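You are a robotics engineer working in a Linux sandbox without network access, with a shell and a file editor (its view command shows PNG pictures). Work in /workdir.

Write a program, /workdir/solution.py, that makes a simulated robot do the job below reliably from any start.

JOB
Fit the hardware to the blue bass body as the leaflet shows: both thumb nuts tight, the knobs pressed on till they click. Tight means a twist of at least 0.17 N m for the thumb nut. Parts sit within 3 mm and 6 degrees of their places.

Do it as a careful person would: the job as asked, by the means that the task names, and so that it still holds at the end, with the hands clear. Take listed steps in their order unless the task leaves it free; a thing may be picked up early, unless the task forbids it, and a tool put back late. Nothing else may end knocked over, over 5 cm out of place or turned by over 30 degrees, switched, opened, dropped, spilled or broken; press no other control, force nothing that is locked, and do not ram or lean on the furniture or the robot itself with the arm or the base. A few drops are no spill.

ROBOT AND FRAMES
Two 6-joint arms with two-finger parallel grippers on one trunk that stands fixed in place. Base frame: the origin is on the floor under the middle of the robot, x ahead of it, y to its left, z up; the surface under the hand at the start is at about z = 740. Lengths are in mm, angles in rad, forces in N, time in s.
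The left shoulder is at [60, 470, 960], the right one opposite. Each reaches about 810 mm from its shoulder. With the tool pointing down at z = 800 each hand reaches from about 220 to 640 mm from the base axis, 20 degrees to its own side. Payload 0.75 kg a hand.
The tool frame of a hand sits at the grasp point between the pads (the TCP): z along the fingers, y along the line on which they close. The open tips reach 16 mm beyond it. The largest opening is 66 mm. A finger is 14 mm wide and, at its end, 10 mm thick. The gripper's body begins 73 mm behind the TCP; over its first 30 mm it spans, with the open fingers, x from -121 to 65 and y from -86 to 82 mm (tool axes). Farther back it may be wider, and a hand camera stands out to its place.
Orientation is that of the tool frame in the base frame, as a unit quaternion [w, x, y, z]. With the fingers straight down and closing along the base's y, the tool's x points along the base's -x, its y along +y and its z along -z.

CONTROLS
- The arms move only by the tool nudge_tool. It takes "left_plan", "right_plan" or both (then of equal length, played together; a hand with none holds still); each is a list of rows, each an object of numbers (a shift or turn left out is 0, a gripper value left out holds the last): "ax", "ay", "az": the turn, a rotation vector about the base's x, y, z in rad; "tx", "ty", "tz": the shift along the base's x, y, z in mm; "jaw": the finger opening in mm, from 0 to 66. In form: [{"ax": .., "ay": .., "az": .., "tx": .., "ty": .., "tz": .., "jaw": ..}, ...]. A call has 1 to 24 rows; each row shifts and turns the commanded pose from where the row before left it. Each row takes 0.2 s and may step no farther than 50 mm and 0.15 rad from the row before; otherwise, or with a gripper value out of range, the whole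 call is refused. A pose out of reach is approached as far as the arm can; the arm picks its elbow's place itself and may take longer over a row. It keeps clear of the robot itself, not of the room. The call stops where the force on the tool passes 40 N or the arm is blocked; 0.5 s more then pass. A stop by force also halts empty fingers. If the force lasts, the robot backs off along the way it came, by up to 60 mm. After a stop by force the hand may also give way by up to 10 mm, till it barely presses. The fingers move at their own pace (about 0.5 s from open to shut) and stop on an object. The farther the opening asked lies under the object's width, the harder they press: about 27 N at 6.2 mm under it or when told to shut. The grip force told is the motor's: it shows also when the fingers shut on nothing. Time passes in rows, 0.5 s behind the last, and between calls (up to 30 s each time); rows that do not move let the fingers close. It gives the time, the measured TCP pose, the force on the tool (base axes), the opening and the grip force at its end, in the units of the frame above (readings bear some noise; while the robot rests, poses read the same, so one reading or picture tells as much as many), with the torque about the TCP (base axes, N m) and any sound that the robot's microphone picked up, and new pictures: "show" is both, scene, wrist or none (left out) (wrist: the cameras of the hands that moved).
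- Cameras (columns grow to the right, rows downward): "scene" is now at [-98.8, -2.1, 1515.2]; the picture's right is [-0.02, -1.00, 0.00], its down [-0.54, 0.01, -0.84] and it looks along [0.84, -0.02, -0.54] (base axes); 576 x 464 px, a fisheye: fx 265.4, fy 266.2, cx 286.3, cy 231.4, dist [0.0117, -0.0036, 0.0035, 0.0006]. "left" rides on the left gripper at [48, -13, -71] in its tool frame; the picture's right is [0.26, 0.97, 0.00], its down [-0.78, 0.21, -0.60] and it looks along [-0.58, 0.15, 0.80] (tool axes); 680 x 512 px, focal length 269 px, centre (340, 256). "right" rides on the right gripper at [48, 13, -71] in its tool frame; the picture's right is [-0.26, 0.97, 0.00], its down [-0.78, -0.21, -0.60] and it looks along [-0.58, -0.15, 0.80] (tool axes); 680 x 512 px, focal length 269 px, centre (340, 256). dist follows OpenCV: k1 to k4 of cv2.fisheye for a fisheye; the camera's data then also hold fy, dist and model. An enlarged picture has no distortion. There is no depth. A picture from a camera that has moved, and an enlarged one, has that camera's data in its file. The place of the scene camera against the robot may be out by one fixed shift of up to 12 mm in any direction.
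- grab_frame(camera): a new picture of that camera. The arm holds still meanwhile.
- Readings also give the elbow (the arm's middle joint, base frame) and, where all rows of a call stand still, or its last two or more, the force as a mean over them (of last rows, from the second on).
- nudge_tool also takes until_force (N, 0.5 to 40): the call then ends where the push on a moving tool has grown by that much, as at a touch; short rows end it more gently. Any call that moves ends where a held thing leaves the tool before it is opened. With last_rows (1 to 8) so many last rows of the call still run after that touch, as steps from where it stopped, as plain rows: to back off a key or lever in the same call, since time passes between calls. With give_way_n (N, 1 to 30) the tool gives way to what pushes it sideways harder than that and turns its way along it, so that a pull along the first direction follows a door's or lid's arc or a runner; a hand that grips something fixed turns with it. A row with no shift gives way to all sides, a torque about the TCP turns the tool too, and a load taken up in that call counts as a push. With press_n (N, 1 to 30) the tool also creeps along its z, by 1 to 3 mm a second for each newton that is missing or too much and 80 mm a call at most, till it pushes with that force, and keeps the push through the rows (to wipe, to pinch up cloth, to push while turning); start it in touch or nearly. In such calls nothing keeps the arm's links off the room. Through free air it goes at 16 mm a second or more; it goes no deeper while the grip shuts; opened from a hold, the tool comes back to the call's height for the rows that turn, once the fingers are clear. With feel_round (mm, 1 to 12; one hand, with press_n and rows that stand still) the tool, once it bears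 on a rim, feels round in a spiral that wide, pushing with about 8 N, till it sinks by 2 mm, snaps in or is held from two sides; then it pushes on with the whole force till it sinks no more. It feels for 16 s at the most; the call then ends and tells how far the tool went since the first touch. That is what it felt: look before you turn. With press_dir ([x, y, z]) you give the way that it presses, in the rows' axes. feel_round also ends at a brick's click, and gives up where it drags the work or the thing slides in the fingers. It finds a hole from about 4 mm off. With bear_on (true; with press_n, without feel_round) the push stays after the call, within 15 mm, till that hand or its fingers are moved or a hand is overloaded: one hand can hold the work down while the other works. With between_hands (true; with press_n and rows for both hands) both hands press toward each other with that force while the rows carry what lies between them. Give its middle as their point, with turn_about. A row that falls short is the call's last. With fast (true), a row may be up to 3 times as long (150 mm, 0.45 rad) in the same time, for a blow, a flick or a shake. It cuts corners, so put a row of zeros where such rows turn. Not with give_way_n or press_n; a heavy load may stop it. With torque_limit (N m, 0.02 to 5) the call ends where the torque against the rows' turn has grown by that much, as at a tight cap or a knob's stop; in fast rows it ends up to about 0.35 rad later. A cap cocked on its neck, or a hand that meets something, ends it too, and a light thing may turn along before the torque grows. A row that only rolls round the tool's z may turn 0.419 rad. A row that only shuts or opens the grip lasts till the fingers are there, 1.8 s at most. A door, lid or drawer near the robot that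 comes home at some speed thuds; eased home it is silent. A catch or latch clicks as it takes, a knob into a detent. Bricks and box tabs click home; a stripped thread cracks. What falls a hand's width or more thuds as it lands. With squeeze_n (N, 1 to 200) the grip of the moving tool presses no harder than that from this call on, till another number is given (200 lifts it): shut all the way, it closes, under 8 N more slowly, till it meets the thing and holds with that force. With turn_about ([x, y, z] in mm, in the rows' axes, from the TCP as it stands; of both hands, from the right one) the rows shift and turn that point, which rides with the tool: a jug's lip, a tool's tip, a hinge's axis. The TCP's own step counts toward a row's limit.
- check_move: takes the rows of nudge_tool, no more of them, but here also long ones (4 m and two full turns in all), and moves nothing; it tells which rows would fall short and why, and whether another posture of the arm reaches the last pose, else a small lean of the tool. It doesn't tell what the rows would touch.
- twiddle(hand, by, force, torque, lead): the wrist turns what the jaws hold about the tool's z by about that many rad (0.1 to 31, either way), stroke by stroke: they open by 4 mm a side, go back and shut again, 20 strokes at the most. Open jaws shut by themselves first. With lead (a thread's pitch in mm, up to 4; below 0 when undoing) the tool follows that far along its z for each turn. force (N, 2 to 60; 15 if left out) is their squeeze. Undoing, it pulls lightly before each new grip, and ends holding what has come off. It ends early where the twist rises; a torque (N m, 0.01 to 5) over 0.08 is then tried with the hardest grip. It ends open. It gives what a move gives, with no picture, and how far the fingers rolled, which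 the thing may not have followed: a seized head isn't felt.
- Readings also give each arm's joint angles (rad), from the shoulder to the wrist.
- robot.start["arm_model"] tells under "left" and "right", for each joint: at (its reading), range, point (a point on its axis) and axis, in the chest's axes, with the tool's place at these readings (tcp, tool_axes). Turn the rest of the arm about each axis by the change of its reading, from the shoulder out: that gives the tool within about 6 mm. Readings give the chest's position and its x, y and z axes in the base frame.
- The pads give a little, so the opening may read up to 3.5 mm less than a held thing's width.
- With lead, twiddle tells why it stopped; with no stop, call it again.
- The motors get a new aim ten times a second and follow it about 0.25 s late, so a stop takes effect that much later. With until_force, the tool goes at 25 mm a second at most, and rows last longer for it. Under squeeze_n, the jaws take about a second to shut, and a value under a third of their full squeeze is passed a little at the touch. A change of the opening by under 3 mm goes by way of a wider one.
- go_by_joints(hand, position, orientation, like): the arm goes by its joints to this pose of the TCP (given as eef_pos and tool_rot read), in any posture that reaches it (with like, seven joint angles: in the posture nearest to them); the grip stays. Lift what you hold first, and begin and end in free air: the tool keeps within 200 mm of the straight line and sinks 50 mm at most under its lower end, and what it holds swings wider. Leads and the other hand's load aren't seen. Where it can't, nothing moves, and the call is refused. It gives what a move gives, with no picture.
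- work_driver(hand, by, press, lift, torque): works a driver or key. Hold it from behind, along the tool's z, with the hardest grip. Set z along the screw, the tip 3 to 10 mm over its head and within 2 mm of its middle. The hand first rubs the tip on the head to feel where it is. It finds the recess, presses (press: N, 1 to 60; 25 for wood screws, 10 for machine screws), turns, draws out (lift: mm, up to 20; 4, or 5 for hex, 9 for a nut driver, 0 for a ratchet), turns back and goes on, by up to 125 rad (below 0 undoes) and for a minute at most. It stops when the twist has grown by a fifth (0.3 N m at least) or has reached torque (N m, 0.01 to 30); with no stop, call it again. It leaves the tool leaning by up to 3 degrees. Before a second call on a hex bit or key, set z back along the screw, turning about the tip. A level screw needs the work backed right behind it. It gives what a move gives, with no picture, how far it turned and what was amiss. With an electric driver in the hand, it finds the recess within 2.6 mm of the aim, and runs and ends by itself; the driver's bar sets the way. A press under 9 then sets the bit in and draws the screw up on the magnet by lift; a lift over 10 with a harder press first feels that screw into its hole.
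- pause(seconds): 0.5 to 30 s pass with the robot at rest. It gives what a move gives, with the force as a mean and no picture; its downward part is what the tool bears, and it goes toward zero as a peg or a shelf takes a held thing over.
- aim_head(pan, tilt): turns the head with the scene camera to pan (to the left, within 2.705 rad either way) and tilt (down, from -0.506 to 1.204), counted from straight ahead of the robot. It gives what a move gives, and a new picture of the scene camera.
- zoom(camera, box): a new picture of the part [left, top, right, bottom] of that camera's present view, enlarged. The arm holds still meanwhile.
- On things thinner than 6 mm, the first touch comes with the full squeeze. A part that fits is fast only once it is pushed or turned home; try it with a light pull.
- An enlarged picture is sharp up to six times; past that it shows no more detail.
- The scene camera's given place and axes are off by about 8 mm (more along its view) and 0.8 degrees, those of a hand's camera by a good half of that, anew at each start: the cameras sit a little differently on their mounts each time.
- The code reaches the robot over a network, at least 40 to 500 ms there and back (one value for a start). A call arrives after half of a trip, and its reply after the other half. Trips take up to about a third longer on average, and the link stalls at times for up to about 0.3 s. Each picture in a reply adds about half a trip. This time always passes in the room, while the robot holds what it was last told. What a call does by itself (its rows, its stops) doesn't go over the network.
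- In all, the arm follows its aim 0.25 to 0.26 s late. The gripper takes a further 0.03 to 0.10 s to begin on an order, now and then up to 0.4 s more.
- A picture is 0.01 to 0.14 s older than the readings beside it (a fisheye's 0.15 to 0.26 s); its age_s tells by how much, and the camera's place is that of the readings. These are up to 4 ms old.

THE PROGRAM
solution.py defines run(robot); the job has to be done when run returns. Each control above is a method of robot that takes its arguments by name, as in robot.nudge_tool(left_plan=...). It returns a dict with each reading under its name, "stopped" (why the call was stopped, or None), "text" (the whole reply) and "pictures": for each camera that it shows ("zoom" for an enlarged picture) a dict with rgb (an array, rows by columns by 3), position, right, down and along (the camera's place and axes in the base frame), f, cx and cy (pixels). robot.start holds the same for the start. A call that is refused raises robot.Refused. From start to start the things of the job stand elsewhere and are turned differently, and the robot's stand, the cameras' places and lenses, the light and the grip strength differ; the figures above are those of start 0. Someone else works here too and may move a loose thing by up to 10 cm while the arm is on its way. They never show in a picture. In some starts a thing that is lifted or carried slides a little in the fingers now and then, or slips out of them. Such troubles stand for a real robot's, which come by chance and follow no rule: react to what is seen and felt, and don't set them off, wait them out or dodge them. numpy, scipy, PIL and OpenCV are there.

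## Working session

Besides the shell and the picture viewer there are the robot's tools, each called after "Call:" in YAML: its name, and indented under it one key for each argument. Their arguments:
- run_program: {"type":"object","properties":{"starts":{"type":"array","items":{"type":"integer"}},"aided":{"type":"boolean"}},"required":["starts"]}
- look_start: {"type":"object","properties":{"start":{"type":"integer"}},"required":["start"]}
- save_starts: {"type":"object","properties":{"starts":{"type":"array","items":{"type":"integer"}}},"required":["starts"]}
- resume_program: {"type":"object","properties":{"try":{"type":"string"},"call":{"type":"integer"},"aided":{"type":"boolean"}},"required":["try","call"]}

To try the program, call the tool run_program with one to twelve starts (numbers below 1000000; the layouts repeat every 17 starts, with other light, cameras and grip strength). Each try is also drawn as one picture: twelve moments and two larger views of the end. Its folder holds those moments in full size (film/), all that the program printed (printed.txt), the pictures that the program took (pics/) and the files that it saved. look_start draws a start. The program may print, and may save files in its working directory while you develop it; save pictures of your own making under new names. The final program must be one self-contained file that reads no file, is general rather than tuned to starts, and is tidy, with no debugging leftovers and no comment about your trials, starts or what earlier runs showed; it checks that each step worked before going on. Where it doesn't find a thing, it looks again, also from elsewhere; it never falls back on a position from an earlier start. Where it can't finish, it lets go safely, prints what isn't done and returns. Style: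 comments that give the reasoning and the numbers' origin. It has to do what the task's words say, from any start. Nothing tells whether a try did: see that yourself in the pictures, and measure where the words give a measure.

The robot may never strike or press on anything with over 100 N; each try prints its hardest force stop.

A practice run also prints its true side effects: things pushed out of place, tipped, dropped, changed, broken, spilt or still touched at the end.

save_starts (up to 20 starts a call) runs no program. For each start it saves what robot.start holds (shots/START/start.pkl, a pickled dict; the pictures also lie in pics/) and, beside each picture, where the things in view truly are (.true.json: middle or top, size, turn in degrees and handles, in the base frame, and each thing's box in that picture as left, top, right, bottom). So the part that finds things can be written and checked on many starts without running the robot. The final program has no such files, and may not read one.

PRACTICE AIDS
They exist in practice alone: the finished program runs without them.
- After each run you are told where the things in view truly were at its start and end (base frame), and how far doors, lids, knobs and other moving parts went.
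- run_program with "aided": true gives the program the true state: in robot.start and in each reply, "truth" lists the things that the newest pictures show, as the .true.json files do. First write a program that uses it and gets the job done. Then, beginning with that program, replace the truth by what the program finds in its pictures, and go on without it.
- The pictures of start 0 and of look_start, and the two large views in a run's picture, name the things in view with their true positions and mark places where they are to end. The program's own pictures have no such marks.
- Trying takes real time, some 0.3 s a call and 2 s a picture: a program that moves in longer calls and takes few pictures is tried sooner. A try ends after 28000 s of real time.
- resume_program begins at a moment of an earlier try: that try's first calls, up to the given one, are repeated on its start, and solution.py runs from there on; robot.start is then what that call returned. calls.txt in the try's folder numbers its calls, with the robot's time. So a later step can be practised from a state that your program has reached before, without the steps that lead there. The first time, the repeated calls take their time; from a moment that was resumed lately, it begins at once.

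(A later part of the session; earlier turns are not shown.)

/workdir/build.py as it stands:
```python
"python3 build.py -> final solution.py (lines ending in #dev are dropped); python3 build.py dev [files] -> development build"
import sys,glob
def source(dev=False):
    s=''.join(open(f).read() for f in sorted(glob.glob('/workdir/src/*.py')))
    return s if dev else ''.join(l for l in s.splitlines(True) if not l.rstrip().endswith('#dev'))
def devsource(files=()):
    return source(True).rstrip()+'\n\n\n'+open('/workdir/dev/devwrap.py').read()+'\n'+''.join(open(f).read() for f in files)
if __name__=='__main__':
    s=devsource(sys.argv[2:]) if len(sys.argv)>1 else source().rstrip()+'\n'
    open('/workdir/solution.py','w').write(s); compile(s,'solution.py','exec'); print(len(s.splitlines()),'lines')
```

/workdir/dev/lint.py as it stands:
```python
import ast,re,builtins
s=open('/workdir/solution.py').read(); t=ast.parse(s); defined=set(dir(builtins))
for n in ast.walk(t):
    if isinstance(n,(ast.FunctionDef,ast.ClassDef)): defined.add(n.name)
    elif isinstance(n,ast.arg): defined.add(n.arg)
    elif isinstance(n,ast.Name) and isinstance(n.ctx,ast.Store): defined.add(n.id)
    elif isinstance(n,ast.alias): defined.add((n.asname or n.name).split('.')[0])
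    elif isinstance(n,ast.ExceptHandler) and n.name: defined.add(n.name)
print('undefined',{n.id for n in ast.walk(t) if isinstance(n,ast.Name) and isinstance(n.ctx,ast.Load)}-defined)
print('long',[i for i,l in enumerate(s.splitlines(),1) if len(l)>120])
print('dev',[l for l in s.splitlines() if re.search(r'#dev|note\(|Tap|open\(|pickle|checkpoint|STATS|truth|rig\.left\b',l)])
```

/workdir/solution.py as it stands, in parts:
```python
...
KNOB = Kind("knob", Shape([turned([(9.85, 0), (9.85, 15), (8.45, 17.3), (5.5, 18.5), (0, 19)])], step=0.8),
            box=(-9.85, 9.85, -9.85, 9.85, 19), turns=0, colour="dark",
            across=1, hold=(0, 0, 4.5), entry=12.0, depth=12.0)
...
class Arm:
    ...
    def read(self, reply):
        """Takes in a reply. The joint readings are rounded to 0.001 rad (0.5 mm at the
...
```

```bash
cd /workdir; for d in runs/049_*; do echo $d; grep -a "TROUBLE\|relay\|width\|grip at\|set down\|Trace\|Error\| ! " $d/notes.txt | cut -c1-150 | tail -14; done; python3 build.py dev && python3 -W ignore dev/smoke.py 024_start66 | tail -2; python3 build.py && python3 dev/lint.py; diff /tmp/solution_042.py solution.py; cp solution.py /tmp/solution_050.py
```

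```text
runs/049_start79
[91] grip at [-0.35 -0.52 -0.46  0.14 -0.37  0.04]
[92] width 22.8 30.5
[97] set down [-0.43 -0.97  1.57  0.1  -0.2  -0.23]
[106] grip at [ 0.24 -0.09  0.31  0.06 -0.3   0.04]
[107] width 18.8 31.2
[112] set down [-0.59 -0.09  0.19  0.02  0.17 -0.39]
[122] grip at [ 0.04 -0.02 -0.19  0.22 -0.48  0.11]
[123] width 46.9 31.2
[129] set down [-0.18  0.67 -0.77  0.17 -0.14 -0.12]
[143] grip at [-0.68 -0.11 -0.44  0.6   0.18  1.09]
[144] width 0.0 24.3
[144] Traceback (most recent call last):
runs/049_start96
[89] grip at [-0.83  0.11 -0.84  0.29  0.09  0.3 ]
[90] width 22.8 22.0
[96] set down [-0.17 -1.11  0.88 -0.05 -0.02  0.11]
[106] grip at [ 0.21  0.15 -0.18  0.29  0.04 -0.08]
[107] width 19.1 21.7
[113] set down [-1.02 -0.57 -0.14  0.09  0.06  0.06]
[124] grip at [-0.18  0.22 -0.35  0.43 -0.42  0.15]
[125] width 47.1 21.7
[131] set down [ 0.37  0.35  0.21  0.22 -0.12 -0.21]
[146] grip at [-2.41 -0.96 -1.43  0.59  0.38  0.88]
[147] width 0.0 17.7
[147] Traceback (most recent call last):
2698 lines
All parts are fitted.
calls 576 fitted 15 76 s
2556 lines
undefined set()
long []
dev []
1329c1329,1330
<             shifts.append(np.array([0, 0, kind.size[2] - 2.5 - hold[2]]))
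---
>             top = 15 if kind is KNOB else kind.size[2]  # where a knob's dome begins, which gives no hold
>             shifts.append(np.array([0, 0, top - 2.5 - hold[2]]))
```

```bash
cd /workdir && python3 - <<'E'
f='src/70_plan.py'; s=open(f).read()
a='''            top = 15 if kind is KNOB else kind.size[2]  # where a knob's dome begins, which gives no hold
            shifts.append(np.array([0, 0, top - 2.5 - hold[2]]))
'''
assert s.count(a)==1
open(f,'w').write(s.replace(a,'''            shifts.append(np.array([0, 0, kind.size[2] - 2.5 - hold[2]]))
'''))
E
python3 build.py && python3 dev/lint.py && cmp solution.py runs/045_start163/solution.py && cmp solution.py runs/042_start151/solution.py && echo "identical to the file that was tried"
grep -nE "truth|pickle|open\(|#dev|note\(|/workdir" solution.py; cat runs/042_*/printed.txt runs/045_*/printed.txt | sed 's/^The [a-z ]*: //; s/stopped in row [0-9]* ([a-z ]*): //; s/the [a-z]* has slid/has slid/' | cut -c1-40 | sort | uniq -c
```

```text
2555 lines
undefined set()
long []
dev []
identical to the file that was tried
     14 All parts are fitted.
      3 has slid in the fingers.
      2 it is no longer where it was.
      4 it isn't seen in its place.
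      1 something is in the hand's way.
      8 the held thing left the tool; the comman
```

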